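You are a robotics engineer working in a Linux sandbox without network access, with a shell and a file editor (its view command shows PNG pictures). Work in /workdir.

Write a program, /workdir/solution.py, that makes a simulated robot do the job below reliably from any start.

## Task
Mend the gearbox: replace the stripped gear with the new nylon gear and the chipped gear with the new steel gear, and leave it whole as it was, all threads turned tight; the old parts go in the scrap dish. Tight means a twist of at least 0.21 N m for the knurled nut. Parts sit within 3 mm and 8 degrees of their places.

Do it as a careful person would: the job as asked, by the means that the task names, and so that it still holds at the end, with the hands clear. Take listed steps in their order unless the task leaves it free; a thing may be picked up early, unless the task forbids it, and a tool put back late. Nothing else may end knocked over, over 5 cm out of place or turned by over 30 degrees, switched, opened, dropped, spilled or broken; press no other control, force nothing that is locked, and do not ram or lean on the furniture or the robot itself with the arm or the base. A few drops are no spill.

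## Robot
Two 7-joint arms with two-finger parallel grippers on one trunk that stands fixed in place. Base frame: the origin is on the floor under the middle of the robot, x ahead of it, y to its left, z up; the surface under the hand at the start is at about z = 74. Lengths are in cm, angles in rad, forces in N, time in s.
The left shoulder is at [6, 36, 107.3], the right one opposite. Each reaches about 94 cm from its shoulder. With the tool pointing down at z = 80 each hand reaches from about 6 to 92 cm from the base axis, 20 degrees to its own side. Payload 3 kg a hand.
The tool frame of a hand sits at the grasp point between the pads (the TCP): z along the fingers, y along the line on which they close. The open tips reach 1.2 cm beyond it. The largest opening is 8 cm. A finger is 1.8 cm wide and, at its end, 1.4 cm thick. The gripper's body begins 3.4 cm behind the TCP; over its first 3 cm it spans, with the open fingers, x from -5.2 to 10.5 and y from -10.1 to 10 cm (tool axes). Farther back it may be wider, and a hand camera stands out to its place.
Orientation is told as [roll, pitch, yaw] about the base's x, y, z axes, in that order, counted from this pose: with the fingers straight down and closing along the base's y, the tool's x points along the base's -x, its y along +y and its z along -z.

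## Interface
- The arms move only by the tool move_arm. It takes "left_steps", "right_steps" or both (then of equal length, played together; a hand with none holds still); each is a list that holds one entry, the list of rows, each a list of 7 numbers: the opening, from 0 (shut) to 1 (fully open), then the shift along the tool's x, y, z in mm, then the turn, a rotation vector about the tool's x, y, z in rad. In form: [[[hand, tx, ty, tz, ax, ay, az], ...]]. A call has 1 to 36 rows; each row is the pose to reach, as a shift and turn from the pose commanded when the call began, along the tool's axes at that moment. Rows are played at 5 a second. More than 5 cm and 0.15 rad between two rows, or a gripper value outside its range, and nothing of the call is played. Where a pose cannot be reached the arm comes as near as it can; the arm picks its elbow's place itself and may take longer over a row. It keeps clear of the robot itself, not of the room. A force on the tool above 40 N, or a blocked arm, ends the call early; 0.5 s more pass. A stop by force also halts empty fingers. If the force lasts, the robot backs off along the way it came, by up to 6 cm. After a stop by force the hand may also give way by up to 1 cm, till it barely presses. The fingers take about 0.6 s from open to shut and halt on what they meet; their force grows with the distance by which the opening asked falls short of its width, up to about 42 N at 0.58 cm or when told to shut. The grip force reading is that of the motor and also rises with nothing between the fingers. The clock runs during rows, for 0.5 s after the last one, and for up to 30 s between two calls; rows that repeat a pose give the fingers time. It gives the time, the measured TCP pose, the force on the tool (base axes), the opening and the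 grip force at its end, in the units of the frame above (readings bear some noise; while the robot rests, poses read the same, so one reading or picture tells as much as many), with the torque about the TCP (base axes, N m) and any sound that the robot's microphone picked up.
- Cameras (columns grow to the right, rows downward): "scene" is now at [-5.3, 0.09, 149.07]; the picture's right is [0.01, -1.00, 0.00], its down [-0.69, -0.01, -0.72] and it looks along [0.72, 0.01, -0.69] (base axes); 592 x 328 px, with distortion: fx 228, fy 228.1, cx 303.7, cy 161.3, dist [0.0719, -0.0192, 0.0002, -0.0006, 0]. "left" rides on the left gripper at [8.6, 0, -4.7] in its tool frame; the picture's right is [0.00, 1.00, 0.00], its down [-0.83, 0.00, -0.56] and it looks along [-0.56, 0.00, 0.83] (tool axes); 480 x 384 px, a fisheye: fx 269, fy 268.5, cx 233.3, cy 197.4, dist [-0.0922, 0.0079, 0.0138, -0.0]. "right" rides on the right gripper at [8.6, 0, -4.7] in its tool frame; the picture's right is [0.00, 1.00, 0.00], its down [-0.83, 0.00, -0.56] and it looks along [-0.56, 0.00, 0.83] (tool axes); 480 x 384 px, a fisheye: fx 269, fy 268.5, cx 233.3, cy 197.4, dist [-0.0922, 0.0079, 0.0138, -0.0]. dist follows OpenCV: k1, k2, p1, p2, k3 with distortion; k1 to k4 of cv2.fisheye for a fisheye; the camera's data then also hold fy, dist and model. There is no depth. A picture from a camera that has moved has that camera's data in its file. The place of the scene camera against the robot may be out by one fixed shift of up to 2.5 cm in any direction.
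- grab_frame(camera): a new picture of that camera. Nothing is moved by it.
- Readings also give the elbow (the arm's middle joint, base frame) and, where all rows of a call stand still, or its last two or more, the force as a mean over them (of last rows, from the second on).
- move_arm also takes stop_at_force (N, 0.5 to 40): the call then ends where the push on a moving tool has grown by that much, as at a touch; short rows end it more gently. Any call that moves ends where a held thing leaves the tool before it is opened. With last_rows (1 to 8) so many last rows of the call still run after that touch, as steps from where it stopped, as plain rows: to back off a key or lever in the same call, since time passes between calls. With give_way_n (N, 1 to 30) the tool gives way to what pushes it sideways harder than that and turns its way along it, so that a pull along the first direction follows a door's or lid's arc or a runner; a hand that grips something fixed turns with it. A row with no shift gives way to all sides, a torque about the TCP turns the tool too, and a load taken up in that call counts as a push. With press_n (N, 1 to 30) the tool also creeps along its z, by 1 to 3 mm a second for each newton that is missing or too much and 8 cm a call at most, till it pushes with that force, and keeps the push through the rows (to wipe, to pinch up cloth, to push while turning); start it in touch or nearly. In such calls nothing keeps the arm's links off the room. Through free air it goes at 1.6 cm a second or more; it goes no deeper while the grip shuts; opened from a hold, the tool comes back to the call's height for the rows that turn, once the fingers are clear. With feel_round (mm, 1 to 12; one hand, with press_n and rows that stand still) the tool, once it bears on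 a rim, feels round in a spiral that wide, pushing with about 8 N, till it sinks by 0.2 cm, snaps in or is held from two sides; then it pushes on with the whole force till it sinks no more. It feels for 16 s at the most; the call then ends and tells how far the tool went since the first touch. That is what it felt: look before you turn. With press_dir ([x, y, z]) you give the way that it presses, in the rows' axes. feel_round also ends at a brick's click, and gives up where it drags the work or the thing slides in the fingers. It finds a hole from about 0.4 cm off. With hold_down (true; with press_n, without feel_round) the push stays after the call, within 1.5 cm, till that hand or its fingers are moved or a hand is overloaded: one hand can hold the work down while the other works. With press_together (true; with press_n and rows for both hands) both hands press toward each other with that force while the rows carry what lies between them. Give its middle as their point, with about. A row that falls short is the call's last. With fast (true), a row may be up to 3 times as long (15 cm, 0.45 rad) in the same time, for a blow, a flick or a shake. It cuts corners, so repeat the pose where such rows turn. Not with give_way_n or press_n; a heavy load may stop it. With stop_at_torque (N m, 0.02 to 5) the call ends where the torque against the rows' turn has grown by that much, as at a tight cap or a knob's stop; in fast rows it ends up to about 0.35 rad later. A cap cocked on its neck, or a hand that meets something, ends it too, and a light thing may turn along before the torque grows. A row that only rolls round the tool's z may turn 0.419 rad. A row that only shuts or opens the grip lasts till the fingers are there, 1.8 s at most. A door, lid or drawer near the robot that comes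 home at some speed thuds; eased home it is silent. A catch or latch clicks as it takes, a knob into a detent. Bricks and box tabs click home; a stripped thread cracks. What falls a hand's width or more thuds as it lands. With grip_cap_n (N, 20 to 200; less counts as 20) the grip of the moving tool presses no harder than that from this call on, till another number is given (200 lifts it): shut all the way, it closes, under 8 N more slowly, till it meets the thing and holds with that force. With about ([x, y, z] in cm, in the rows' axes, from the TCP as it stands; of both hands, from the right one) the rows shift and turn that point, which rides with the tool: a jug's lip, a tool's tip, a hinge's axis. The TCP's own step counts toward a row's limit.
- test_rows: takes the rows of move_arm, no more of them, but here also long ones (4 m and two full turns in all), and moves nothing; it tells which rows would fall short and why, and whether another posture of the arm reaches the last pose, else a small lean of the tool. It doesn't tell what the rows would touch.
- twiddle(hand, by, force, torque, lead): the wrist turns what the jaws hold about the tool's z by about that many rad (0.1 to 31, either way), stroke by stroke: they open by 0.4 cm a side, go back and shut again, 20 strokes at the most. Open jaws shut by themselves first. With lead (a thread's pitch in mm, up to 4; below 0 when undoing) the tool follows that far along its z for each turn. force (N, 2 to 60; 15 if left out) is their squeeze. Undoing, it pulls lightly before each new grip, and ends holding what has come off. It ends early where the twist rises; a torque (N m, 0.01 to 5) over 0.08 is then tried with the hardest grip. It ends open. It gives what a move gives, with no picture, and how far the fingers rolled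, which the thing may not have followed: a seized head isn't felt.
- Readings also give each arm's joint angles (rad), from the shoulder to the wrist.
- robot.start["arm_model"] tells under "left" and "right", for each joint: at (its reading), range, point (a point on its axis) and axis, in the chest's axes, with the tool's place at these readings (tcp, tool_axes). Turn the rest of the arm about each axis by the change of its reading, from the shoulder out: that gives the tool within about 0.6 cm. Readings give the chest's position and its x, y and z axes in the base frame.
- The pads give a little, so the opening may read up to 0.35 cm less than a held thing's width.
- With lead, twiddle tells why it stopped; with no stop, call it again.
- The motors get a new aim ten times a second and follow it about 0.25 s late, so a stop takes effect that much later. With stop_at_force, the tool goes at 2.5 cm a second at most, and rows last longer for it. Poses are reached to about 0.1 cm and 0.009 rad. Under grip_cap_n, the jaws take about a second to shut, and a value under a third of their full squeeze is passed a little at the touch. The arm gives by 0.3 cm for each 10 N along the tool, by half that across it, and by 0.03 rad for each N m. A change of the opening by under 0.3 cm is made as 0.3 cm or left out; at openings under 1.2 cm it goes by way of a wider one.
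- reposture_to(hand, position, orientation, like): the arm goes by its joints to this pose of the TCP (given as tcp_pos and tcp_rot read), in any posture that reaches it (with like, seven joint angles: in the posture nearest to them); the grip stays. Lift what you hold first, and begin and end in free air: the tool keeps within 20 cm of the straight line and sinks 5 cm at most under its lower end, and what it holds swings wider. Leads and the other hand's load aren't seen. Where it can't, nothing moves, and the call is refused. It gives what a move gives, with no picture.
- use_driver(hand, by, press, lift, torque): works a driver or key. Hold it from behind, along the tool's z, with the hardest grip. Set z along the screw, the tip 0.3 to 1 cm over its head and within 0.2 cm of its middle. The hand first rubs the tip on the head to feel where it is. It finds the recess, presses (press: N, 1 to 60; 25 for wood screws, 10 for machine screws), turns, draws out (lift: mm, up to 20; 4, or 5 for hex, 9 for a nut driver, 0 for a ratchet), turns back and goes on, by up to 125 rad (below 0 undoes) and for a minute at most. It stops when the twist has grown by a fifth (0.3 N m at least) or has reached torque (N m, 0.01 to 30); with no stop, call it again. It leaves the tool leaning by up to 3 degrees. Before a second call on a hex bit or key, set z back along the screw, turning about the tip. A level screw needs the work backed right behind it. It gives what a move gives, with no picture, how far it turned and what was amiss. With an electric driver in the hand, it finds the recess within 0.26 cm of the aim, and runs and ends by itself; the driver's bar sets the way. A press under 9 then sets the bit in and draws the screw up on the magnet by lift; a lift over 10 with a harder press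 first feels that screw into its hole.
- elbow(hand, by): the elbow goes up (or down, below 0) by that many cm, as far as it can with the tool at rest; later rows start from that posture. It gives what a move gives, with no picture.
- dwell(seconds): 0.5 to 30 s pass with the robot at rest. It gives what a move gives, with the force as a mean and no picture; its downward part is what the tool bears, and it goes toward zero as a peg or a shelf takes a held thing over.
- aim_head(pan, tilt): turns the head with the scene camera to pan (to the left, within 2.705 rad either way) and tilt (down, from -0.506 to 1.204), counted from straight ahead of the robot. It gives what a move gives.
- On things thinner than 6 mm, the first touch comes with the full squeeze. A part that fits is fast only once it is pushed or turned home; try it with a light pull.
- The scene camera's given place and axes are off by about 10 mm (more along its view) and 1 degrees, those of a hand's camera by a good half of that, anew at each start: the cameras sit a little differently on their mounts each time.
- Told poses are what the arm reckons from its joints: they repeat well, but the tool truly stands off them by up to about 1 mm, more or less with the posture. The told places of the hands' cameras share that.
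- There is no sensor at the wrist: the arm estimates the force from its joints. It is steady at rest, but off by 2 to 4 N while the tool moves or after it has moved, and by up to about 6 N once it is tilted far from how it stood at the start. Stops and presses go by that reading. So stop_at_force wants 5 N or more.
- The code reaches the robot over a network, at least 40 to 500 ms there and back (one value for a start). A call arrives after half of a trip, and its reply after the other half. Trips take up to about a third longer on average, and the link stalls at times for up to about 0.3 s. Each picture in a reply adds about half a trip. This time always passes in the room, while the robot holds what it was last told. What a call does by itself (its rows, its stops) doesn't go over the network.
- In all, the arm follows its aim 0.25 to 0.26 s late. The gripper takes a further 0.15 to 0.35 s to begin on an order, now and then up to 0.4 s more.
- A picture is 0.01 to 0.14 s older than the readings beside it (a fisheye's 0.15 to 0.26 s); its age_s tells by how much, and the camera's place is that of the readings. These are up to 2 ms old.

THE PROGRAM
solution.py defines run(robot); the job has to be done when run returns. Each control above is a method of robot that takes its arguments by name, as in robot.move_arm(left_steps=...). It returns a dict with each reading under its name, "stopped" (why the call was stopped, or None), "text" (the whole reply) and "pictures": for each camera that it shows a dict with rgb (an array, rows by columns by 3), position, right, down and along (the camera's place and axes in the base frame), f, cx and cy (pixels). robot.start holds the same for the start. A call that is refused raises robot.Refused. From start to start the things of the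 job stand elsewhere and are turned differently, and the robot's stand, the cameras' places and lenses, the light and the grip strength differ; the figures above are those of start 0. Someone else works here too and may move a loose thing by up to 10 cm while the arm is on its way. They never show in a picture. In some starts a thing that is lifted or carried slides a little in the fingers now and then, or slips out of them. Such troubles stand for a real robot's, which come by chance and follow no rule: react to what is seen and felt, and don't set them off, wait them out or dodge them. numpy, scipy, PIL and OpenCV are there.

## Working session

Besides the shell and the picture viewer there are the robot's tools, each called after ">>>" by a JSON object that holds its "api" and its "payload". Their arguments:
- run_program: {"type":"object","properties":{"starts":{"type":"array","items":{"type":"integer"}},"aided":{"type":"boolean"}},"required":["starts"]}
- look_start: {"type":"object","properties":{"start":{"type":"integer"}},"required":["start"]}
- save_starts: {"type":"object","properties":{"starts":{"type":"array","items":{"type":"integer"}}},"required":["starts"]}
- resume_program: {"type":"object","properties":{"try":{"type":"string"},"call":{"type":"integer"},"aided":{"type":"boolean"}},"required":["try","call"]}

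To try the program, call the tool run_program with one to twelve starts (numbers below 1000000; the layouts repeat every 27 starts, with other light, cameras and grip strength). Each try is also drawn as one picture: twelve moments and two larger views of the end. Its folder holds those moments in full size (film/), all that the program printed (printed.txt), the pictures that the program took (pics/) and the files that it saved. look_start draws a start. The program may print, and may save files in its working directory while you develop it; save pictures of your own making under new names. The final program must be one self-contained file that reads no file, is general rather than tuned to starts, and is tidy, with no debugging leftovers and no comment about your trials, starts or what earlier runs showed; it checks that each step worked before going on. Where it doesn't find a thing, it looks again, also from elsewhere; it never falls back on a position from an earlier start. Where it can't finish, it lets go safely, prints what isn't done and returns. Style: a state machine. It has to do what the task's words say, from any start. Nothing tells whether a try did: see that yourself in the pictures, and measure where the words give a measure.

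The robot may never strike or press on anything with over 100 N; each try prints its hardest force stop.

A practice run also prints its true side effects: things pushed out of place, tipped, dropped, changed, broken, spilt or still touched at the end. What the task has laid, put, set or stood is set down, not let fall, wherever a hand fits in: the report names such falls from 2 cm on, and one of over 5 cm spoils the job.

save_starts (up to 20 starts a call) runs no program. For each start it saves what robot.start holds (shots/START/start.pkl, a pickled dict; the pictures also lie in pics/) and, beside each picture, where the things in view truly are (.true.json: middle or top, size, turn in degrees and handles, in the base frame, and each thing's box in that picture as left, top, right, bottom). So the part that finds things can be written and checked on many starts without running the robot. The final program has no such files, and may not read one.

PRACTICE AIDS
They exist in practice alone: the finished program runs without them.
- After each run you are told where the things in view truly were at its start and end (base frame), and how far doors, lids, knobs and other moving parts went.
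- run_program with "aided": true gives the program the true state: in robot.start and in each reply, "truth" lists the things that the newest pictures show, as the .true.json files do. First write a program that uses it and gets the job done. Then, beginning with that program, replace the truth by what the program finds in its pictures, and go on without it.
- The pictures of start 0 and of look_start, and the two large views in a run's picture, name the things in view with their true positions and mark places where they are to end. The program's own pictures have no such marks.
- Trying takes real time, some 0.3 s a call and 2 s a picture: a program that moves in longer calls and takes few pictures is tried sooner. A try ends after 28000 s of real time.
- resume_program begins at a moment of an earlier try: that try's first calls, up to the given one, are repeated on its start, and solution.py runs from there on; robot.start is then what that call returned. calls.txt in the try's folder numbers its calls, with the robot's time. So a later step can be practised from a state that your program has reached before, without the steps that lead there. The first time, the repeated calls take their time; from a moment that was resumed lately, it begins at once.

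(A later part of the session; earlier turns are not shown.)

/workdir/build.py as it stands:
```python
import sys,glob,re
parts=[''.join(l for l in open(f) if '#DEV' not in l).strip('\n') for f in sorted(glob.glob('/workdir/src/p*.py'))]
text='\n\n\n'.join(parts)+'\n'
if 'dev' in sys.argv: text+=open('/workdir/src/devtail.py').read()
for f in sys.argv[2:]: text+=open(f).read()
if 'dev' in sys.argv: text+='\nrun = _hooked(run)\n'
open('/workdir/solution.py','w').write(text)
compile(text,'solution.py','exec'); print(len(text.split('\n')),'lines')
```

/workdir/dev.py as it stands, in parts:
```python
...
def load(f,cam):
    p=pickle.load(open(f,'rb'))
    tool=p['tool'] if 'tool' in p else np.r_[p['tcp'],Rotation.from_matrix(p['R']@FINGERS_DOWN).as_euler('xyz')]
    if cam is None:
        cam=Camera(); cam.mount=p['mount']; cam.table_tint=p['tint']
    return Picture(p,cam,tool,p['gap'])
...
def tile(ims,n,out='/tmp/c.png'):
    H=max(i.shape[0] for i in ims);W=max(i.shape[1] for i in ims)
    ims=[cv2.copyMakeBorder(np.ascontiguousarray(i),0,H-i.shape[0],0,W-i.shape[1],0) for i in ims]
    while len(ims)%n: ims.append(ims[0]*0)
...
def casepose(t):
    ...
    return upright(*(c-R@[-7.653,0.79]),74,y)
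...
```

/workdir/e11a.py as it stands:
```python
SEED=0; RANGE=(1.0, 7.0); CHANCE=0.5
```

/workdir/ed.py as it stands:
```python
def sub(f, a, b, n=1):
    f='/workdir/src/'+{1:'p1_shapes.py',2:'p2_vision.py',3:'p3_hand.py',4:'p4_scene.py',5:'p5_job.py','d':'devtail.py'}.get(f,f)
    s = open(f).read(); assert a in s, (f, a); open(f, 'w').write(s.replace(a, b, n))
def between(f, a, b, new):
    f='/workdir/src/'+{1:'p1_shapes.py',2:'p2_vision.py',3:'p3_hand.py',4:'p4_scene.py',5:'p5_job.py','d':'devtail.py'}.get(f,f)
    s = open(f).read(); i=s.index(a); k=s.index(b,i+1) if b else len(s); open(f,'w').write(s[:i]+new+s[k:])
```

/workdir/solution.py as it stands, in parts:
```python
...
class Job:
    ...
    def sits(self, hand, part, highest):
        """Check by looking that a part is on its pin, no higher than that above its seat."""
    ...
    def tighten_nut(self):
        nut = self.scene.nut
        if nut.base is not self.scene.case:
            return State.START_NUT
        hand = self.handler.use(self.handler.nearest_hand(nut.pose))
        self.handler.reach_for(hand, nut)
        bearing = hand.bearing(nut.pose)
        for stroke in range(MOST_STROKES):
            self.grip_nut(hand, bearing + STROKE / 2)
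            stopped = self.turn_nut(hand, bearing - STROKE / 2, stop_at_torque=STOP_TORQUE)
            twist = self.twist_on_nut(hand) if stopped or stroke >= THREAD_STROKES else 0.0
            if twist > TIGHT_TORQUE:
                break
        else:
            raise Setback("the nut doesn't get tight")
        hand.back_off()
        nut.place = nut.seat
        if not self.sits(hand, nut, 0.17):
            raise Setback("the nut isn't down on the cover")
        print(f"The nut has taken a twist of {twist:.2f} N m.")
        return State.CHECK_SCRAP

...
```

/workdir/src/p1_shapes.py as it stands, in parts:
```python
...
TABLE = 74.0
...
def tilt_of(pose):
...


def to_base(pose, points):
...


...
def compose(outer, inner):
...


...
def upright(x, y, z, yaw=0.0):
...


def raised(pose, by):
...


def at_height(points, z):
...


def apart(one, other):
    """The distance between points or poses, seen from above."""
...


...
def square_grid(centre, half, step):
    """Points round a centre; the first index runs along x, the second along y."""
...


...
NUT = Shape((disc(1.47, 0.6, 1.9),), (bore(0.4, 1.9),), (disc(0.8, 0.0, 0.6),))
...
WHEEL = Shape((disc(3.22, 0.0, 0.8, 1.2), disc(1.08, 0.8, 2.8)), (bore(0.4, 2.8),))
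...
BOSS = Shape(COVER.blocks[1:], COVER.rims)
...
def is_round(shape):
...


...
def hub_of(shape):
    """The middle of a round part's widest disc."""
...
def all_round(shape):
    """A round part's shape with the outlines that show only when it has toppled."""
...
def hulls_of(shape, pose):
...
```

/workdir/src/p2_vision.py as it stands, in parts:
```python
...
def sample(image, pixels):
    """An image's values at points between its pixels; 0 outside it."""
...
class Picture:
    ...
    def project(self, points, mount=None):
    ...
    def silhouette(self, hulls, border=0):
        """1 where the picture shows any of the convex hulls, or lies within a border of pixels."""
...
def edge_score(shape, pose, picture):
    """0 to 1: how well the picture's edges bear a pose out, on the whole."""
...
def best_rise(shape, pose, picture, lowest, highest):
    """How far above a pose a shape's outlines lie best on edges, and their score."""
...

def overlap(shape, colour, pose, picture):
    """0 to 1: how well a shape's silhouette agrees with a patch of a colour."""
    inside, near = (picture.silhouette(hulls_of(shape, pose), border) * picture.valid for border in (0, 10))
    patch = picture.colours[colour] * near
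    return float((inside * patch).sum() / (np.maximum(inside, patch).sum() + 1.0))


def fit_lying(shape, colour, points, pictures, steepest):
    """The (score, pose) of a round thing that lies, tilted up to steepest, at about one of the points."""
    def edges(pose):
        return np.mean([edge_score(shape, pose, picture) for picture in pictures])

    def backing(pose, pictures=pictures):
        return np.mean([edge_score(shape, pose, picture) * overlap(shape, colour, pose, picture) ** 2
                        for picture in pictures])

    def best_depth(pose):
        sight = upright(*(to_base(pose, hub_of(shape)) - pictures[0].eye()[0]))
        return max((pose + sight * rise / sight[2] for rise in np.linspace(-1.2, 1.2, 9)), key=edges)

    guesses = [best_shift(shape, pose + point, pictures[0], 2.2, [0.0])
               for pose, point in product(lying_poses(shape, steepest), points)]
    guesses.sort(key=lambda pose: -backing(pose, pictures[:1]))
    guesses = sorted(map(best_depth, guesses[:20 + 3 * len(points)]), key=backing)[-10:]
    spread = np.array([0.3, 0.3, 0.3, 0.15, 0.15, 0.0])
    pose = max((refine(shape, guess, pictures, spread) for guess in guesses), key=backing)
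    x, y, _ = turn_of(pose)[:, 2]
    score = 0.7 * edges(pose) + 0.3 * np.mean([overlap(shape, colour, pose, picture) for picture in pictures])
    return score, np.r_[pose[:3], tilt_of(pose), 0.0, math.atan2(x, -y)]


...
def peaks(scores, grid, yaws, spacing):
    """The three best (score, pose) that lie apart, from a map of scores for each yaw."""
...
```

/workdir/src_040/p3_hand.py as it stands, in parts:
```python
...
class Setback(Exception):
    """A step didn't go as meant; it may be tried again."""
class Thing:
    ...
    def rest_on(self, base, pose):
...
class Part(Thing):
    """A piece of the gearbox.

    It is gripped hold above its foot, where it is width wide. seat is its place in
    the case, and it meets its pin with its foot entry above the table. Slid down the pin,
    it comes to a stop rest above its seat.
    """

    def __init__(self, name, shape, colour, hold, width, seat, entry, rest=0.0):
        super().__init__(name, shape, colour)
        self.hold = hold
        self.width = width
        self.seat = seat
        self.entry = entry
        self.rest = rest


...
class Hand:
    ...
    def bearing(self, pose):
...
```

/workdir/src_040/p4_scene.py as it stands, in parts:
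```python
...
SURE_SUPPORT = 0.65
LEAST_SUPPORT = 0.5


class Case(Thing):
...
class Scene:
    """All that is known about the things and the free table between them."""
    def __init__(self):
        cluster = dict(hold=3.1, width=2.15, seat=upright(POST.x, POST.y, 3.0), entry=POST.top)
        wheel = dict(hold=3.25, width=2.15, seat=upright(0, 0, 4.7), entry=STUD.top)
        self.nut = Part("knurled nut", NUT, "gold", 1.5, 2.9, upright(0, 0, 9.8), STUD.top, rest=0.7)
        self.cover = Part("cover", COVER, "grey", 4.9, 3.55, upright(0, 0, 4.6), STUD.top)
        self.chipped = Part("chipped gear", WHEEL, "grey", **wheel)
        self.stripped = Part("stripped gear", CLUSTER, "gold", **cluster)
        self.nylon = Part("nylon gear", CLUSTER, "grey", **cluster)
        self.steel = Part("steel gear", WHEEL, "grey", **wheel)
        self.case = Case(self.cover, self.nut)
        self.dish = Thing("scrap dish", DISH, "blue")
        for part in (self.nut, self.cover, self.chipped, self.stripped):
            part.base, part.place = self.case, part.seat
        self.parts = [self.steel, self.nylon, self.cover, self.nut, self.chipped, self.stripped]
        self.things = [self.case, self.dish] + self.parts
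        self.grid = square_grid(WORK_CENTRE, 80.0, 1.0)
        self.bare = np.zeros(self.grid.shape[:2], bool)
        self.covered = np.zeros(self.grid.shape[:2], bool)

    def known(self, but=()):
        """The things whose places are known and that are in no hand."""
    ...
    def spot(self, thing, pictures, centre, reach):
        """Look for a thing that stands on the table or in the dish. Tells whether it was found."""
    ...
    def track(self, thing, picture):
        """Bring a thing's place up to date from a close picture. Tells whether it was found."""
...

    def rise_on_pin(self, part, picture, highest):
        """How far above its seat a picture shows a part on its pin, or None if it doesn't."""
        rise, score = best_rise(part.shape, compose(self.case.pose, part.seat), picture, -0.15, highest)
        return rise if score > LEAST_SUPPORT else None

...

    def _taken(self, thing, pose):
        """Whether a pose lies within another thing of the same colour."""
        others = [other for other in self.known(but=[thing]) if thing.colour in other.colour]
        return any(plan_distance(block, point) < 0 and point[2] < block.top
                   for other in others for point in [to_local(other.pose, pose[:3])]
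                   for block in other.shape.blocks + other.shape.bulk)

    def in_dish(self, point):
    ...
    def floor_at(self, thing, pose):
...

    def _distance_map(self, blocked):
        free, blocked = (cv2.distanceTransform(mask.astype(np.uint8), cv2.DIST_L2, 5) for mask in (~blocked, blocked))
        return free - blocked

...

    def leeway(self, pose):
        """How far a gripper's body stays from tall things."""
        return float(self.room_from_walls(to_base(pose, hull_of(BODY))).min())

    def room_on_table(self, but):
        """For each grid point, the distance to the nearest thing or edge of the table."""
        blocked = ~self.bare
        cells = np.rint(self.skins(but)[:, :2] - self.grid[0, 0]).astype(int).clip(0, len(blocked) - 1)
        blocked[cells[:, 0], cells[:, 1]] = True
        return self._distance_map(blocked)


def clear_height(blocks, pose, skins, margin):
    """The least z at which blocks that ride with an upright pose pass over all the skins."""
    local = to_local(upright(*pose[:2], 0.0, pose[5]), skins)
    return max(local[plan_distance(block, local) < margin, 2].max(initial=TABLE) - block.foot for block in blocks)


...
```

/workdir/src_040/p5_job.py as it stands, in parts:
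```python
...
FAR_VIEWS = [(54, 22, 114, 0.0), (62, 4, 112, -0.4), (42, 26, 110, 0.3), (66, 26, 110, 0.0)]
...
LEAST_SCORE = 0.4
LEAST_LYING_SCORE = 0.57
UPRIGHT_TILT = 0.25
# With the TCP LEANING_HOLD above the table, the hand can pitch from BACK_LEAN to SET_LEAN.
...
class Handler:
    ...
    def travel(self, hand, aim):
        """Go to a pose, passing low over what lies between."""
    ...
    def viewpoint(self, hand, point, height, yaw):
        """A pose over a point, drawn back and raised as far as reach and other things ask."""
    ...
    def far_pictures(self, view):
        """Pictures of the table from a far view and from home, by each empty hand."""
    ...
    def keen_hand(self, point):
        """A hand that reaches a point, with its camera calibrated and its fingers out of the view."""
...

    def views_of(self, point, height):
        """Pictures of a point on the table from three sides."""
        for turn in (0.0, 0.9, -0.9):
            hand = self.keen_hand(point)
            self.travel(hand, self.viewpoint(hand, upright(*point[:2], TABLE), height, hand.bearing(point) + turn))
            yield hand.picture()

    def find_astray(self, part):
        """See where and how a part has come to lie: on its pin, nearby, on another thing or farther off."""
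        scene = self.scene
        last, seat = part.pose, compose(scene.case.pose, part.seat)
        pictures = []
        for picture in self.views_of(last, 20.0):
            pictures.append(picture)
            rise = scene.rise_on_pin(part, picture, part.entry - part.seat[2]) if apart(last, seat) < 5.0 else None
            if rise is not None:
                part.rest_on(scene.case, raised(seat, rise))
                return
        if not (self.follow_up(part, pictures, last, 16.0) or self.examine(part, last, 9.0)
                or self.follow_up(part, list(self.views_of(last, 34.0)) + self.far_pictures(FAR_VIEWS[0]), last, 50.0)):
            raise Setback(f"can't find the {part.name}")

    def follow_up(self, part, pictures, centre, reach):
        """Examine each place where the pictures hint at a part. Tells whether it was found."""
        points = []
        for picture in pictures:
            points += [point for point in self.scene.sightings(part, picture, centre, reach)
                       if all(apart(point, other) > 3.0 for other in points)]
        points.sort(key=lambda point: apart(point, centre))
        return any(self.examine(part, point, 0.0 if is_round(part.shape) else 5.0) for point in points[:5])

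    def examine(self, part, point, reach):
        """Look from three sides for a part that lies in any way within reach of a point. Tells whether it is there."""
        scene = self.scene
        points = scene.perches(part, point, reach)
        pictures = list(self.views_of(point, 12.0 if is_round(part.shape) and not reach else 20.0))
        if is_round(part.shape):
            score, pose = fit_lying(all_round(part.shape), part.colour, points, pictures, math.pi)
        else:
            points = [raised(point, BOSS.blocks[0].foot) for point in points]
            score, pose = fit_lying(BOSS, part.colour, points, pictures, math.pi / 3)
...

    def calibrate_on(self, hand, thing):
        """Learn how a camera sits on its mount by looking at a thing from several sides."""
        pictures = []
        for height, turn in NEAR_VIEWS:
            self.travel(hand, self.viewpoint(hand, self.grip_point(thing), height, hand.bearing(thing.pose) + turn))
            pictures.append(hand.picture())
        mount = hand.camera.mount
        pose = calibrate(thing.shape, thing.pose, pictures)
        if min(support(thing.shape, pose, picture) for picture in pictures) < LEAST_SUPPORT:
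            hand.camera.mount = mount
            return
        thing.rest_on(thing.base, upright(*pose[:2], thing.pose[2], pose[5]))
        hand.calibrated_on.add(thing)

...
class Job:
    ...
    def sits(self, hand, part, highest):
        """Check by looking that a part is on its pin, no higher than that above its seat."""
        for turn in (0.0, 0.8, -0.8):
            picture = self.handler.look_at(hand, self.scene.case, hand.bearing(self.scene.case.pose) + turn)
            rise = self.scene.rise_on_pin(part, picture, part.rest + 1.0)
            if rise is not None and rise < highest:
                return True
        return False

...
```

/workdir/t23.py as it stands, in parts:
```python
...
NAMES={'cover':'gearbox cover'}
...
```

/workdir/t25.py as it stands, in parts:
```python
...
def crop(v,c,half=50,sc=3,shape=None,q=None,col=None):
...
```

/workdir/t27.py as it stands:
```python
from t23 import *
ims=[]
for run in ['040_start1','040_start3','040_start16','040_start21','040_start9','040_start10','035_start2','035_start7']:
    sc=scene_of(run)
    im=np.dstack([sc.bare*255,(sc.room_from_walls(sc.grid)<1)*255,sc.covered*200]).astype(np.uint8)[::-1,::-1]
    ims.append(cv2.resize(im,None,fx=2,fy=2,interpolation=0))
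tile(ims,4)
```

```bash
cd /workdir && cat > t29.py <<'EOF'
"""on-pin scores, present and absent"""
from t23 import *
from multiprocessing import Pool
def one(run):
    out=[]; sc=Scene(); cnt=Counter()
    for f in sorted(glob.glob(run+'/v*.pkl'))[4:]:
        p=pickle.load(open(f,'rb'))
        if not p['truth'] or not p['mount'].any() or p['load']: continue
        T={t['name']:t for t in p['truth']}
        if 'gear case' not in T: continue
        case=casepose(T['gear case'])
        if apart(p['tool'],case)>14 or p['tool'][2]>100: continue
        def on(n,seat):
            t=T.get(NAMES.get(n,n))
            if not t: return False
            c=np.array(t['centre']); 
            if n=='cover': return apart(c,to_base(case,[-1.9,.3,0]))<0.5 and t['tilt']<5
            return apart(c,compose(case,seat))<0.5 and t['tilt']<5
        cov=on('cover',None); v=None
        for part,names in ((sc.nylon,['nylon gear','stripped gear']),(sc.steel,['steel gear','chipped gear']),(sc.cover,['cover']),(sc.nut,['knurled nut'])):
            if cov and part in (sc.nylon,sc.steel): continue
            if not cov and part is sc.nut: continue
            if part is sc.nylon and any(on(n,sc.steel.seat) for n in ['steel gear','chipped gear']): continue
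            if part is sc.cover and on('knurled nut',sc.nut.seat): continue
            there=[n for n in names if on(n,part.seat)]
            key=(part.name,tuple(there),p['tool'][2]>92); cnt[key]+=1
            if cnt[key]>3: continue
            v=v or load(f,None)
            r,s=best_rise(part.shape,compose(case,part.seat),v,-0.15,part.entry-part.seat[2])
            out.append((part.name,there[0] if there else '-',p['tool'][2]>92,s,f))
    return out
if __name__=='__main__':
    cv2.setNumThreads(1)
    with Pool(2) as p: R=sum(p.map(one,sorted(glob.glob('runs/03[4-5]_*')+glob.glob('runs/040_*'))),[])
    for key in sorted({r[:3] for r in R}):
        s=sorted((r[3],r[4][5:-4]) for r in R if r[:3]==key); a=np.array([x[0] for x in s])
        print(key,len(a),np.percentile(a,[0,10,50,90,100]).round(2),s[-1][1] if key[1]=='-' else s[0][1])
EOF
OMP_NUM_THREADS=1 python3 t29.py
```

```text
('cover', '-', np.False_) 19 [0.16 0.23 0.28 0.39 0.43] 040_start16/v057
('cover', '-', np.True_) 78 [0.15 0.22 0.42 0.49 0.57] 035_start12/v016
('cover', 'cover', np.False_) 12 [0.5  0.54 0.6  0.71 0.71] 040_start9/v016
('cover', 'cover', np.True_) 56 [0.57 0.64 0.7  0.76 0.8 ] 034_start19/v056
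('knurled nut', '-', np.False_) 12 [0.   0.   0.21 0.39 0.4 ] 040_start16/v016
('knurled nut', '-', np.True_) 56 [0.1  0.13 0.17 0.22 0.29] 035_start12/v013
('knurled nut', 'knurled nut', np.False_) 3 [0.66 0.68 0.76 0.8  0.81] 040_start21/v019
('knurled nut', 'knurled nut', np.True_) 52 [0.7  0.85 0.9  0.92 0.94] 040_start1/v010
('nylon gear', '-', np.False_) 13 [0.18 0.21 0.3  0.38 0.43] 040_start1/v046
('nylon gear', '-', np.True_) 42 [0.02 0.06 0.3  0.42 0.54] 035_start16/v035
('nylon gear', 'nylon gear', np.True_) 22 [0.7  0.71 0.76 0.82 0.84] 034_start0/v047
('nylon gear', 'stripped gear', np.False_) 12 [0.   0.5  0.63 0.76 0.78] 040_start9/v052
('nylon gear', 'stripped gear', np.True_) 40 [0.16 0.41 0.75 0.8  0.84] 040_start16/v032
('steel gear', '-', np.False_) 19 [0.11 0.26 0.29 0.39 0.42] 034_start26/v019
('steel gear', '-', np.True_) 73 [0.09 0.16 0.32 0.39 0.44] 035_start11/v025
('steel gear', 'chipped gear', np.True_) 29 [0.11 0.35 0.4  0.46 0.49] 035_start1/v017
('steel gear', 'steel gear', np.True_) 25 [0.24 0.49 0.59 0.63 0.67] 040_start10/v055
```

```bash
cd /workdir && cat > t30.py <<'EOF'
from t25 import *
ims=[]
for f in ['035_start1/v017','034_start0/v016','040_start3/v015','040_start16/v049','040_start10/v055','034_start0/v052','034_start19/v038','040_start9/v103']:
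    f='runs/'+f+'.pkl'; 
    try:
        v=load(f,None); case=casepose(tr(f,'gear case')); q=compose(case,upright(0,0,4.7))
    except Exception as e: print(f,e); continue
    print(f,v.tool[2],np.round(best_rise(WHEEL,q,v,-0.15,6),2),edge_score(WHEEL,q,v))
    ims+=[crop(v,q[:3],shape=WHEEL,q=q)]
tile(ims,4)
EOF
python3 t30.py
```

```text
runs/035_start1/v017.pkl 96.03 [-0.05  0.11] 0.1108820465450556
runs/034_start0/v016.pkl 95.07 [3.55 0.37] 0.28300544920930343
runs/040_start3/v015.pkl 82.03 [5.95 0.  ] 0.0
runs/040_start16/v049.pkl 93.93 [-0.05  0.45] 0.45250428521518304
runs/040_start10/v055.pkl 93.99 [5.95 0.21] 0.01966453533355873
runs/034_start0/v052.pkl 95.1 [-0.05  0.59] 0.5849776501436331
runs/034_start19/v038.pkl 87.3 [-0.1   0.36] 0.3583909632574041
runs/040_start9/v103.pkl 95.13 [-0.15  0.52] 0.49565879154143366
```

View /tmp/c.png

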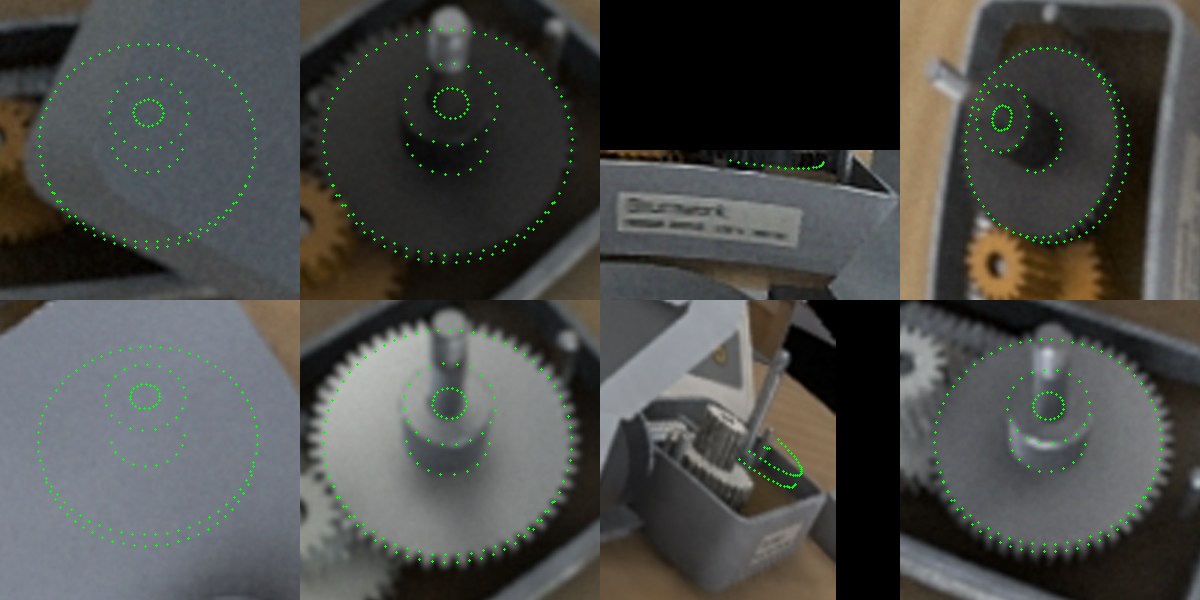

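```bash
cd /workdir && python3 - <<'EOF'
s=open('t29.py').read()
s=s.replace("cov=on('cover',None); v=None","cov=on('cover',None); v=None\n        if not cov and 'gearbox cover' in T and apart(np.array(T['gearbox cover']['centre']),case)<12: continue\n        if any(p['tool'][2]<90 for _ in [0]): continue")
s=s.replace("out.append((part.name,there[0] if there else '-',p['tool'][2]>92,s,f))",
"""cols={'nylon gear':['pale grey','deep gold'],'steel gear':['grey'],'cover':['grey'],'knurled nut':['deep gold']}[part.name]
            if there and part is sc.nylon: cols=[cols[there[0][0]=='s']]
            for col in cols:
                m=v.silhouette(hulls_of(part.shape,raised(compose(case,part.seat),r)))*v.valid
                fr=float((m*v.colours[col]).sum()/(m.sum()+1))
                out.append((part.name,there[0] if there else '-',col,s,f,fr))""")
s=s[:s.index("    for key in sorted")]+"""    for key in sorted({r[:3] for r in R}):
        s=sorted((r[3]*r[5],r[4][5:-4],r[3],r[5]) for r in R if r[:3]==key); a=np.array([[x[0],x[2],x[3]] for x in s])
        print(key,len(a),*np.percentile(a,[0,10,50,90,100],axis=0).T.round(2),s[-1][1] if key[1]=='-' else s[0][1])
"""
open('t29.py','w').write(s)
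EOF
OMP_NUM_THREADS=1 python3 t29.py
```

```text
('cover', '-', 'grey') 69 [0.11 0.14 0.21 0.33 0.37] [0.26 0.31 0.43 0.5  0.57] [0.36 0.39 0.48 0.69 0.72] 035_start12/v016
('cover', 'cover', 'grey') 56 [0.57 0.6  0.7  0.76 0.8 ] [0.57 0.64 0.7  0.76 0.8 ] [0.91 0.97 1.   1.   1.  ] 034_start19/v056
('knurled nut', '-', 'deep gold') 56 [0. 0. 0. 0. 0.] [0.1  0.13 0.17 0.22 0.29] [0. 0. 0. 0. 0.] 040_start9/v014
('knurled nut', 'knurled nut', 'deep gold') 52 [0.49 0.61 0.67 0.73 0.75] [0.7  0.85 0.9  0.92 0.94] [0.7  0.71 0.74 0.79 0.8 ] 040_start1/v010
('nylon gear', '-', 'deep gold') 37 [0.   0.   0.01 0.15 0.28] [0.21 0.27 0.33 0.46 0.54] [0.   0.   0.02 0.43 0.76] 040_start9/v073
('nylon gear', '-', 'pale grey') 37 [0.   0.01 0.04 0.09 0.24] [0.21 0.27 0.33 0.46 0.54] [0.   0.02 0.13 0.28 0.66] 040_start16/v094
('nylon gear', 'nylon gear', 'pale grey') 22 [0.63 0.68 0.72 0.76 0.8 ] [0.7  0.71 0.76 0.82 0.84] [0.89 0.93 0.94 0.98 0.98] 034_start19/v032
('nylon gear', 'stripped gear', 'deep gold') 38 [0.44 0.57 0.68 0.77 0.82] [0.6  0.68 0.76 0.81 0.84] [0.69 0.77 0.93 0.97 0.97] 040_start3/v020
('steel gear', '-', 'grey') 66 [0.07 0.1  0.15 0.23 0.25] [0.26 0.27 0.34 0.39 0.44] [0.21 0.31 0.46 0.63 0.93] 034_start6/v031
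('steel gear', 'chipped gear', 'grey') 27 [0.31 0.34 0.4  0.45 0.48] [0.31 0.36 0.4  0.46 0.49] [0.89 0.96 1.   1.   1.  ] 034_start19/v016
('steel gear', 'steel gear', 'grey') 25 [0.46 0.53 0.6  0.64 0.67] [0.46 0.53 0.6  0.64 0.67] [1. 1. 1. 1. 1.] 040_start9/v104
```

```bash
cd /workdir && cat > /tmp/p.py <<'EOF'
from ed import *
sub(2,'''def overlap(shape, colour, pose, picture):''','''def colour_share(shape, colour, pose, picture):
    """0 to 1: how much of a shape's silhouette has a colour."""
    inside = picture.silhouette(hulls_of(shape, pose)) * picture.valid
    return float((inside * picture.colours[colour]).sum() / (inside.sum() + 1.0))


def overlap(shape, colour, pose, picture):''')
sub(2,'''def fit_lying(shape, colour, points, pictures, steepest):
    """The (score, pose) of a round thing that lies, tilted up to steepest, at about one of the points."""''',
'''def fit_lying(shape, colour, points, pictures, steepest, hints=()):
    """The (score, pose) of a round thing that lies, tilted up to steepest, at about a point or as a hint has it."""''')
sub(2,'''for guess in guesses), key=backing)
    x, y''','''for guess in [*guesses, *hints]), key=backing)
    x, y''')
sub(3,'''    It is gripped hold above its foot, where it is width wide. seat is its place in
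    the case, and it meets its pin with its foot entry above the table. Slid down the pin,
    it comes to a stop rest above its seat.
    """

    def __init__(self, name, shape, colour, hold, width, seat, entry, rest=0.0):
        super().__init__(name, shape, colour)
''','''    Its colour tells it from the table, its tone from the case too. It is gripped hold above
    its foot, where it is width wide. seat is its place in the case, and it meets its pin with
    its foot entry above the table. Slid down the pin, it comes to a stop rest above its seat.
    """

    def __init__(self, name, shape, tone, hold, width, seat, entry, rest=0.0):
        super().__init__(name, shape, colour=tone.split()[-1])
        self.tone = tone
''')
sub(4,'NUT, "gold"','NUT, "deep gold"')
sub(4,'CLUSTER, "gold"','CLUSTER, "deep gold"')
sub(4,'CLUSTER, "grey"','CLUSTER, "pale grey"')
between(4,'    def rise_on_pin(','    def _taken(','''    def rise_on_pin(self, part, pictures, highest):
        """How far above its seat pictures show a part on its pin, or None if they don't."""
        seat = compose(self.case.pose, part.seat)

        def backing(rise):
            pose = raised(seat, rise)
            return np.mean([edge_score(part.shape, pose, picture)
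                            * colour_share(part.shape, part.tone, pose, picture) ** 2 for picture in pictures])

        rise = max(np.arange(-0.15, highest, 0.05), key=backing)
        return rise if backing(rise) > LEAST_PIN_BACKING else None

    def sightings(self, part, picture, centre, reach):
        """Points on the table where a picture shows a patch of the part's colour that is no other thing."""
        others = [hull for thing in self.known(but=[part]) for hull in hulls_of(thing.shape, thing.pose)]
        strange = picture.colours[part.colour] * picture.valid * (1 - picture.silhouette(others, border=4))
        seen = sample(strange, picture.project(at_height(self.grid, TABLE + 1.2)))
        size = part.shape.blocks[0].half_y
        inner, outer = (cv2.GaussianBlur(seen, (0, 0), spread * size) for spread in (0.55, 1.6))
        scores = (inner - outer) * (apart(self.grid, centre) < reach) * self.over_table(self.grid)
        return [point for score, point in peaks(scores[None], self.grid, [0.0], 2.0 * size) if score > 0.2]

    def perches(self, part, centre, reach):
        """Points within reach of a centre on which a part could lie: on the table or on other things."""
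        skins = self.skins(but=[part])
        grid = square_grid(centre, reach, 4.4)
        points = []
        for point in grid[(apart(grid, centre) <= reach) & (self.over_table(grid) | (apart(grid, centre) < 1.0))]:
            highest = skins[apart(skins, point) < part.shape.blocks[0].half_y, 2].max(initial=TABLE)
            points += [upright(*point, z) for z in np.arange(TABLE, highest + 1.0, 2.2)]
        return points

''')
sub(4,'LEAST_SUPPORT = 0.5\n','LEAST_SUPPORT = 0.5\nLEAST_PIN_BACKING = 0.25\n')
between(4,'    def _distance_map(','    def leeway(','''    def _distance_from(self, blocked, points):
        """How far points lie from the blocked cells of the grid; below 0 within them."""
        free, blocked = (cv2.distanceTransform(mask.astype(np.uint8), cv2.DIST_L2, 5) for mask in (~blocked, blocked))
        return sample(free - blocked, (points[..., :2] - self.grid[0, 0])[..., ::-1])

    def room_from_walls(self, points):
        """How far points lie from walls and other tall things, and from what these hide, seen from above."""
        return self._distance_from(tidied(self.covered & ~self.bare, gaps=9), points)

    def over_table(self, points):
        """Whether points lie over the table's top, and not in or behind anything tall."""
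        return (self._distance_from(tidied(self.bare, gaps=19), points) < 0.0) & (self.room_from_walls(points) > 1.0)

''')
sub(4,'return self._distance_map(blocked)','return self._distance_from(blocked, self.grid)')
sub(4,'''def clear_height(''','''def tidied(mask, gaps):
    """A mask without its specks, and with gaps up to that many cells wide filled."""
    mask = cv2.morphologyEx(mask.astype(np.uint8), cv2.MORPH_OPEN, np.ones((5, 5)))
    return cv2.morphologyEx(mask, cv2.MORPH_CLOSE, np.ones((gaps, gaps))) > 0


def clear_height(''')
between(5,'    def views_of(','    def calibrate_on(','''    def views_of(self, point, height):
        """Pictures of a point from three sides."""
        pictures = []
        for turn in (0.0, 0.9, -0.9):
            hand = self.keen_hand(point)
            self.travel(hand, self.viewpoint(hand, point, height, hand.bearing(point) + turn))
            pictures.append(hand.picture())
        return pictures

    def find_astray(self, part):
        """See where and how a part has come to lie: on its pin, nearby, on another thing or farther off."""
        scene = self.scene
        last = upright(*part.pose[:2], TABLE)
        pictures = self.views_of(last, 20.0)
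        rise = scene.rise_on_pin(part, pictures, part.entry - part.seat[2])
        if rise is not None:
            part.rest_on(scene.case, compose(scene.case.pose, raised(part.seat, rise)))
        elif not (self.follow_up(part, pictures, last, 16.0) or self.examine(part, last, 9.0)
                  or self.follow_up(part, self.views_of(last, 34.0) + self.far_pictures(FAR_VIEWS[0]), last, 50.0)):
            raise Setback(f"can't find the {part.name}")

    def follow_up(self, part, pictures, centre, reach):
        """Examine each place where the pictures hint at a part. Tells whether it was found."""
        points = []
        for picture in pictures:
            points += [point for point in self.scene.sightings(part, picture, centre, reach)
                       if all(apart(point, other) > 3.0 for other in points)]
        points.sort(key=lambda point: apart(point, centre))
        return any(self.examine(part, point, 0.0 if is_round(part.shape) else 5.0) for point in points[:5])

    def examine(self, part, point, reach):
        """Look for a part that lies in any way within reach of a point, at last closely. Tells whether it is there."""
        scene = self.scene
        shape, steepest = (all_round(part.shape), math.pi) if is_round(part.shape) else (BOSS, math.pi / 3)

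        def fit(point, reach, pictures, hints=()):
            points = [raised(perch, shape.blocks[0].foot * (shape is BOSS)) for perch in scene.perches(part, point, reach)]
            return fit_lying(shape, part.tone, points, pictures, steepest, hints)

        hints = []
        if reach:
            score, pose = fit(point, reach, self.views_of(point, 20.0))
            if score < HINTING_SCORE:
                return False
            point, hints = to_base(pose, hub_of(shape)), [pose]
        pictures = self.views_of(point, 15.0 if shape is BOSS else 11.5)
        score, pose = fit(point, 0.0, pictures, hints)
        hub = to_base(pose, hub_of(shape))
        if score < LEAST_LYING_SCORE or scene.room_from_walls(hub) < 0.0:
            return False
        if shape is BOSS:
            pose = compose(pose, upright(0, 0, 0, part.pose[5] - pose[5]))
        seat, floor = compose(scene.case.pose, part.seat), scene.floor_at(part, hub)
        part.rest_on(scene.dish if scene.in_dish(hub) else None, pose)
        if tilt_of(pose) < UPRIGHT_TILT and apart(pose, seat) < 0.5 and pose[2] > seat[2] - 0.5:
            part.rest_on(scene.case, raised(seat, pose[2] - seat[2]))
        elif tilt_of(pose) < UPRIGHT_TILT and abs(pose[2] - floor) < 0.7:
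            part.rest_on(part.base, upright(*pose[:2], floor, pose[5]))
            return is_round(part.shape) or scene.spot(part, pictures, pose, 5.0)
        return True

''')
sub(5,'LEAST_LYING_SCORE = 0.57\n','HINTING_SCORE = 0.45\nLEAST_LYING_SCORE = 0.56\n')
sub(5,'rise_on_pin(part, picture, part.rest + 1.0)','rise_on_pin(part, [picture], part.rest + 1.0)')
EOF
python3 /tmp/p.py && cat > t31.py <<'EOF'
"""nut rise, old and new measure"""
from t23 import *
from multiprocessing import Pool
def one(run):
    out=[]; sc=Scene()
    for f in sorted(glob.glob(run+'/v*.pkl'))[4:]:
        p=pickle.load(open(f,'rb'))
        if not p['truth'] or not p['mount'].any() or p['load']: continue
        T={t['name']:t for t in p['truth']}
        if 'gear case' not in T or 'knurled nut' not in T: continue
        case=casepose(T['gear case']); t=T['knurled nut']
        if apart(p['tool'],case)>8 or not 92<p['tool'][2]<96 or apart(np.array(t['centre']),case)>0.4: continue
        v=load(f,None); sc.case.rest_on(None,case); sc.track(sc.case,v) if t['foot_top_z'][0]<84 else None
        out.append((t['foot_top_z'][0]-83.8,best_rise(NUT,compose(sc.case.pose,sc.nut.seat),v,-0.15,1.7)[0],sc.rise_on_pin(sc.nut,[v],1.7)))
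    return out
if __name__=='__main__':
    cv2.setNumThreads(1)
    with Pool(2) as p: R=sum(p.map(one,sorted(glob.glob('runs/034_*')+glob.glob('runs/040_*'))),[])
    print(Counter(tuple(None if x is None else round(float(x),2) for x in r) for r in R).most_common())
EOF
OMP_NUM_THREADS=1 python3 t31.py; sed -i 's/(sc.room_from_walls(sc.grid)<1)\*255,sc.covered\*200/(sc.room_from_walls(sc.grid)<1)*255,sc.over_table(sc.grid)*200/' t27.py; python3 t27.py
```

```text
[((0.0, 0.0, -0.05), 7), ((0.0, -0.05, -0.15), 5), ((0.0, -0.05, -0.1), 4), ((0.0, 0.0, -0.1), 4), ((0.0, -0.05, -0.05), 3), ((0.0, 0.0, 0.0), 2), ((0.0, 0.0, -0.15), 1), ((0.7, 0.7, 0.7), 1), ((0.7, 0.75, 0.65), 1), ((0.7, 0.75, 0.7), 1), ((0.7, 0.65, 0.65), 1), ((0.7, 0.7, 0.6), 1), ((0.7, 0.65, 0.7), 1), ((0.7, 0.6, 0.55), 1), ((0.0, -0.15, -0.15), 1)]
```

View /tmp/c.png

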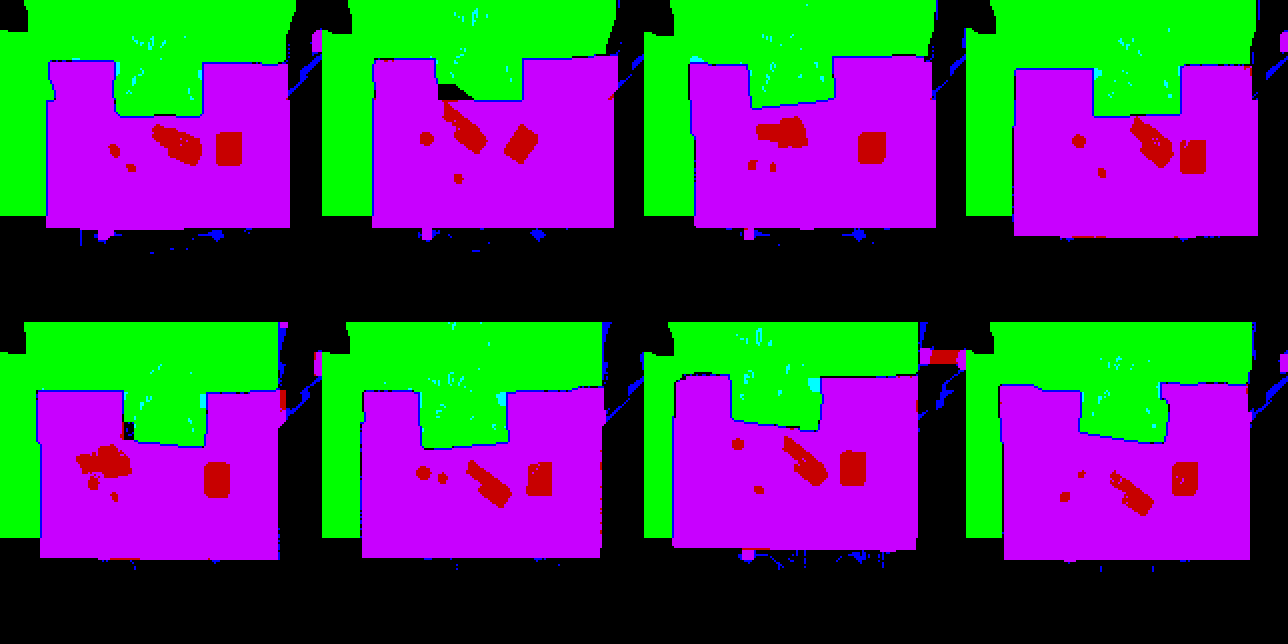

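```bash
cd /workdir && cat > /tmp/p.py <<'EOF'
from ed import *
sub(5,'self.sits(hand, nut, 0.17)','self.sits(hand, nut, 0.12)')
sub(5,'''        def fit(point, reach, pictures, hints=()):
            points = [raised(perch, shape.blocks[0].foot * (shape is BOSS)) for perch in scene.perches(part, point, reach)]
            return fit_lying(shape, part.tone, points, pictures, steepest, hints)
''','''        def fit(point, reach, pictures, hints=()):
            height = 0.0 if is_round(part.shape) else BOSS.blocks[0].foot
            points = [raised(perch, height) for perch in scene.perches(part, point, reach)]
            return fit_lying(shape, part.tone, points, pictures, steepest, hints)
''')
EOF
python3 /tmp/p.py; python3 build.py; awk 'length>120{print FILENAME": "FNR": "length}' solution.py; python3 -m pyflakes solution.py 2>&1 | head; python3 - <<'EOF'
import re
s=open('/workdir/solution.py').read()
for n in set(re.findall(r'def (\w+)',s))|set(re.findall(r'^([A-Z_]+) =',s,re.M))|set(re.findall(r'self\.(\w+) =',s)):
    if len(re.findall(r'\b'+n+r'\b',s))<2: print('unused',n)
EOF
python3 build.py dev e11a.py e11.py
```

```text
1769 lines
python3.13: No module named pyflakes
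unused fit_nylon_gear
unused fit_cover
unused fit_steel_gear
unused tighten_nut
unused start_nut
unused remove_cover
unused scrap_stripped_gear
unused remove_nut
unused scrap_chipped_gear
unused check_scrap
1892 lines
```

>>> {"api": "run_program", "payload": {"starts": [1,3,16,21], "aided": true}}

```text
start 1: the program ran to its end; ended at 1202 s after 634 calls; force stops 0; side effects: none; picture: runs/041_start1/film.png
truly, at the start (base frame, cm): gear case middle [69.2, -6.1, 79.6], turned -113.0 degrees; nylon gear middle [58.7, 15.2, 75.9], turned -125.0 degrees; steel gear middle [67.5, 23.9, 75.4], turned -85.0 degrees; gearbox cover middle [66.6, -11.3, 81.2], turned -113.0 degrees; knurled nut middle [65.5, -12.9, 84.7], turned -113.0 degrees; scrap top [68.0, -33.0, 74.4], turned -90.0 degrees; scrap dish middle [68.0, -33.0, 75.1], turned -90.0 degrees
truly, at the end (base frame, cm): gear case middle [69.3, -6.2, 79.6], turned -112.0 degrees; steel gear middle [65.6, -13.0, 80.1], turned -139.0 degrees; gearbox cover middle [66.7, -11.4, 81.2], turned -112.0 degrees; knurled nut middle [59.2, -11.1, 74.9], turned 175.0 degrees; stripped gear middle [71.0, -30.9, 76.3], turned 106.0 degrees; chipped gear middle [64.8, -33.1, 75.8], turned -133.0 degrees; scrap top [68.0, -33.0, 74.4], turned -90.0 degrees; scrap dish middle [68.0, -33.0, 75.1], turned -90.0 degrees
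REMOVE_COVER: the cover slipped out of the fingers
SCRAP_STRIPPED_GEAR: the stripped gear slipped out of the fingers
FIT_NYLON_GEAR: the fingers missed the nylon gear
FIT_NYLON_GEAR: the nylon gear slipped out of the fingers
FIT_STEEL_GEAR: the steel gear slipped out of the fingers
FIT_COVER: the cover slipped out of the fingers
START_NUT: the knurled nut slipped out of the fingers
START_NUT: can't get a grip on the knurled nut as it lies
START_NUT: can't get a grip on the knurled nut as it lies
START_NUT: can't get a grip on the knurled nut as it lies
START_NUT: can't get a grip on the knurled nut as it lies
START_NUT: can't get a grip on the knurled nut as it lies
Not done: START_NUT, TIGHTEN_NUT, CHECK_SCRAP

start 3: the program ran to its end; ended at 1861 s after 802 calls; force stops 0; side effects: none; picture: runs/041_start3/film.png
truly, at the start (base frame, cm): gear case middle [77.0, 11.5, 79.6], turned -127.0 degrees; nylon gear middle [53.0, 13.5, 75.9], turned -130.0 degrees; steel gear middle [72.8, 29.2, 75.4], turned -105.0 degrees; gearbox cover middle [73.1, 7.2, 81.2], turned -127.0 degrees; knurled nut middle [71.7, 5.9, 84.7], turned -127.0 degrees; scrap top [69.7, -17.6, 74.4], turned -125.0 degrees; scrap dish middle [69.7, -17.6, 75.1], turned -125.0 degrees
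truly, at the end (base frame, cm): gear case middle [76.9, 11.2, 79.6], turned -129.0 degrees; nylon gear middle [70.9, 8.8, 79.1], turned 170.0 degrees; steel gear middle [72.8, 29.2, 75.4], turned -105.0 degrees; gearbox cover middle [56.0, 27.0, 76.6], turned -129.0 degrees; knurled nut middle [57.4, -2.1, 74.9], turned -42.0 degrees; stripped gear middle [71.4, -21.4, 76.3], turned -135.0 degrees; chipped gear middle [67.3, -15.9, 75.8], turned 148.0 degrees; scrap top [69.7, -17.6, 74.4], turned -125.0 degrees
SCRAP_CHIPPED_GEAR: the chipped gear slipped out of the fingers
SCRAP_STRIPPED_GEAR: the stripped gear slipped out of the fingers
SCRAP_STRIPPED_GEAR: can't get a grip on the stripped gear as it lies
SCRAP_STRIPPED_GEAR: can't get a grip on the stripped gear as it lies
SCRAP_STRIPPED_GEAR: can't get a grip on the stripped gear as it lies
SCRAP_STRIPPED_GEAR: can't get a grip on the stripped gear as it lies
FIT_NYLON_GEAR: the fingers missed the nylon gear
FIT_NYLON_GEAR: the nylon gear slipped out of the fingers
FIT_NYLON_GEAR: can't get a grip on the nylon gear as it lies
FIT_NYLON_GEAR: can't find the nylon gear
FIT_NYLON_GEAR: can't find the nylon gear
FIT_NYLON_GEAR: can't find the nylon gear
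Not done: FIT_NYLON_GEAR, FIT_STEEL_GEAR, FIT_COVER, START_NUT, TIGHTEN_NUT, CHECK_SCRAP

start 16: the program ran to its end; ended at 1699 s after 826 calls; force stops 0; side effects: none; picture: runs/041_start16/film.png
truly, at the start (base frame, cm): gear case middle [73.5, 11.8, 79.6], turned -85.0 degrees; nylon gear middle [58.8, 15.3, 75.9], turned -98.0 degrees; steel gear middle [60.3, 25.7, 75.4], turned -80.0 degrees; gearbox cover middle [73.5, 6.1, 81.2], turned -85.0 degrees; knurled nut middle [73.4, 4.1, 84.7], turned -85.0 degrees; scrap top [68.0, -33.0, 74.4], turned -90.0 degrees; scrap dish middle [68.0, -33.0, 75.1], turned -90.0 degrees
truly, at the end (base frame, cm): gear case middle [73.4, 11.9, 79.6], turned -85.0 degrees; gearbox cover middle [73.4, 6.1, 81.2], turned -85.0 degrees; knurled nut middle [73.2, 4.2, 84.7], turned -119.0 degrees; stripped gear middle [71.3, -35.2, 76.3], turned -170.0 degrees; chipped gear middle [64.8, -33.0, 75.8], turned -124.0 degrees; scrap top [68.0, -33.0, 74.4], turned -90.0 degrees; scrap dish middle [68.0, -33.0, 75.1], turned -90.0 degrees
REMOVE_NUT: the knurled nut slipped out of the fingers
REMOVE_COVER: the cover slipped out of the fingers
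SCRAP_CHIPPED_GEAR: the chipped gear slipped out of the fingers
FIT_NYLON_GEAR: the nylon gear slipped out of the fingers
FIT_STEEL_GEAR: the steel gear slipped out of the fingers
START_NUT: the knurled nut slipped out of the fingers
START_NUT: the fingers missed the knurled nut
The nut has taken a twist of 0.46 N m.
The gearbox is mended.

start 21: the program ran to its end; ended at 371 s after 179 calls; force stops 0; side effects: none; picture: runs/041_start21/film.png
truly, at the start (base frame, cm): gear case middle [69.8, -11.0, 79.6], turned -130.0 degrees; nylon gear middle [55.8, 12.3, 75.9], turned -121.0 degrees; steel gear middle [71.2, 23.5, 75.4], turned -93.0 degrees; gearbox cover middle [65.7, -15.1, 81.2], turned -130.0 degrees; knurled nut middle [64.3, -16.3, 84.7], turned -130.0 degrees; scrap top [63.0, -33.0, 74.4], turned -90.0 degrees; scrap dish middle [63.0, -33.0, 75.1], turned -90.0 degrees
truly, at the end (base frame, cm): gear case middle [69.8, -11.0, 79.6], turned -130.0 degrees; nylon gear middle [55.8, 12.3, 75.9], turned -121.0 degrees; steel gear middle [71.2, 23.5, 75.4], turned -93.0 degrees; gearbox cover middle [65.7, -15.1, 81.2], turned -130.0 degrees; knurled nut middle [59.0, -10.1, 74.9], turned 158.0 degrees; scrap top [63.0, -33.0, 74.4], turned -90.0 degrees; scrap dish middle [63.0, -33.0, 75.1], turned -90.0 degrees
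REMOVE_NUT: the knurled nut slipped out of the fingers
REMOVE_NUT: can't get a grip on the knurled nut as it lies
REMOVE_NUT: can't get a grip on the knurled nut as it lies
REMOVE_NUT: can't get a grip on the knurled nut as it lies
REMOVE_NUT: can't get a grip on the knurled nut as it lies
REMOVE_NUT: can't get a grip on the knurled nut as it lies
Not done: REMOVE_NUT, REMOVE_COVER, SCRAP_CHIPPED_GEAR, SCRAP_STRIPPED_GEAR, FIT_NYLON_GEAR, FIT_STEEL_GEAR, FIT_COVER, START_NUT, TIGHTEN_NUT, CHECK_SCRAP
```

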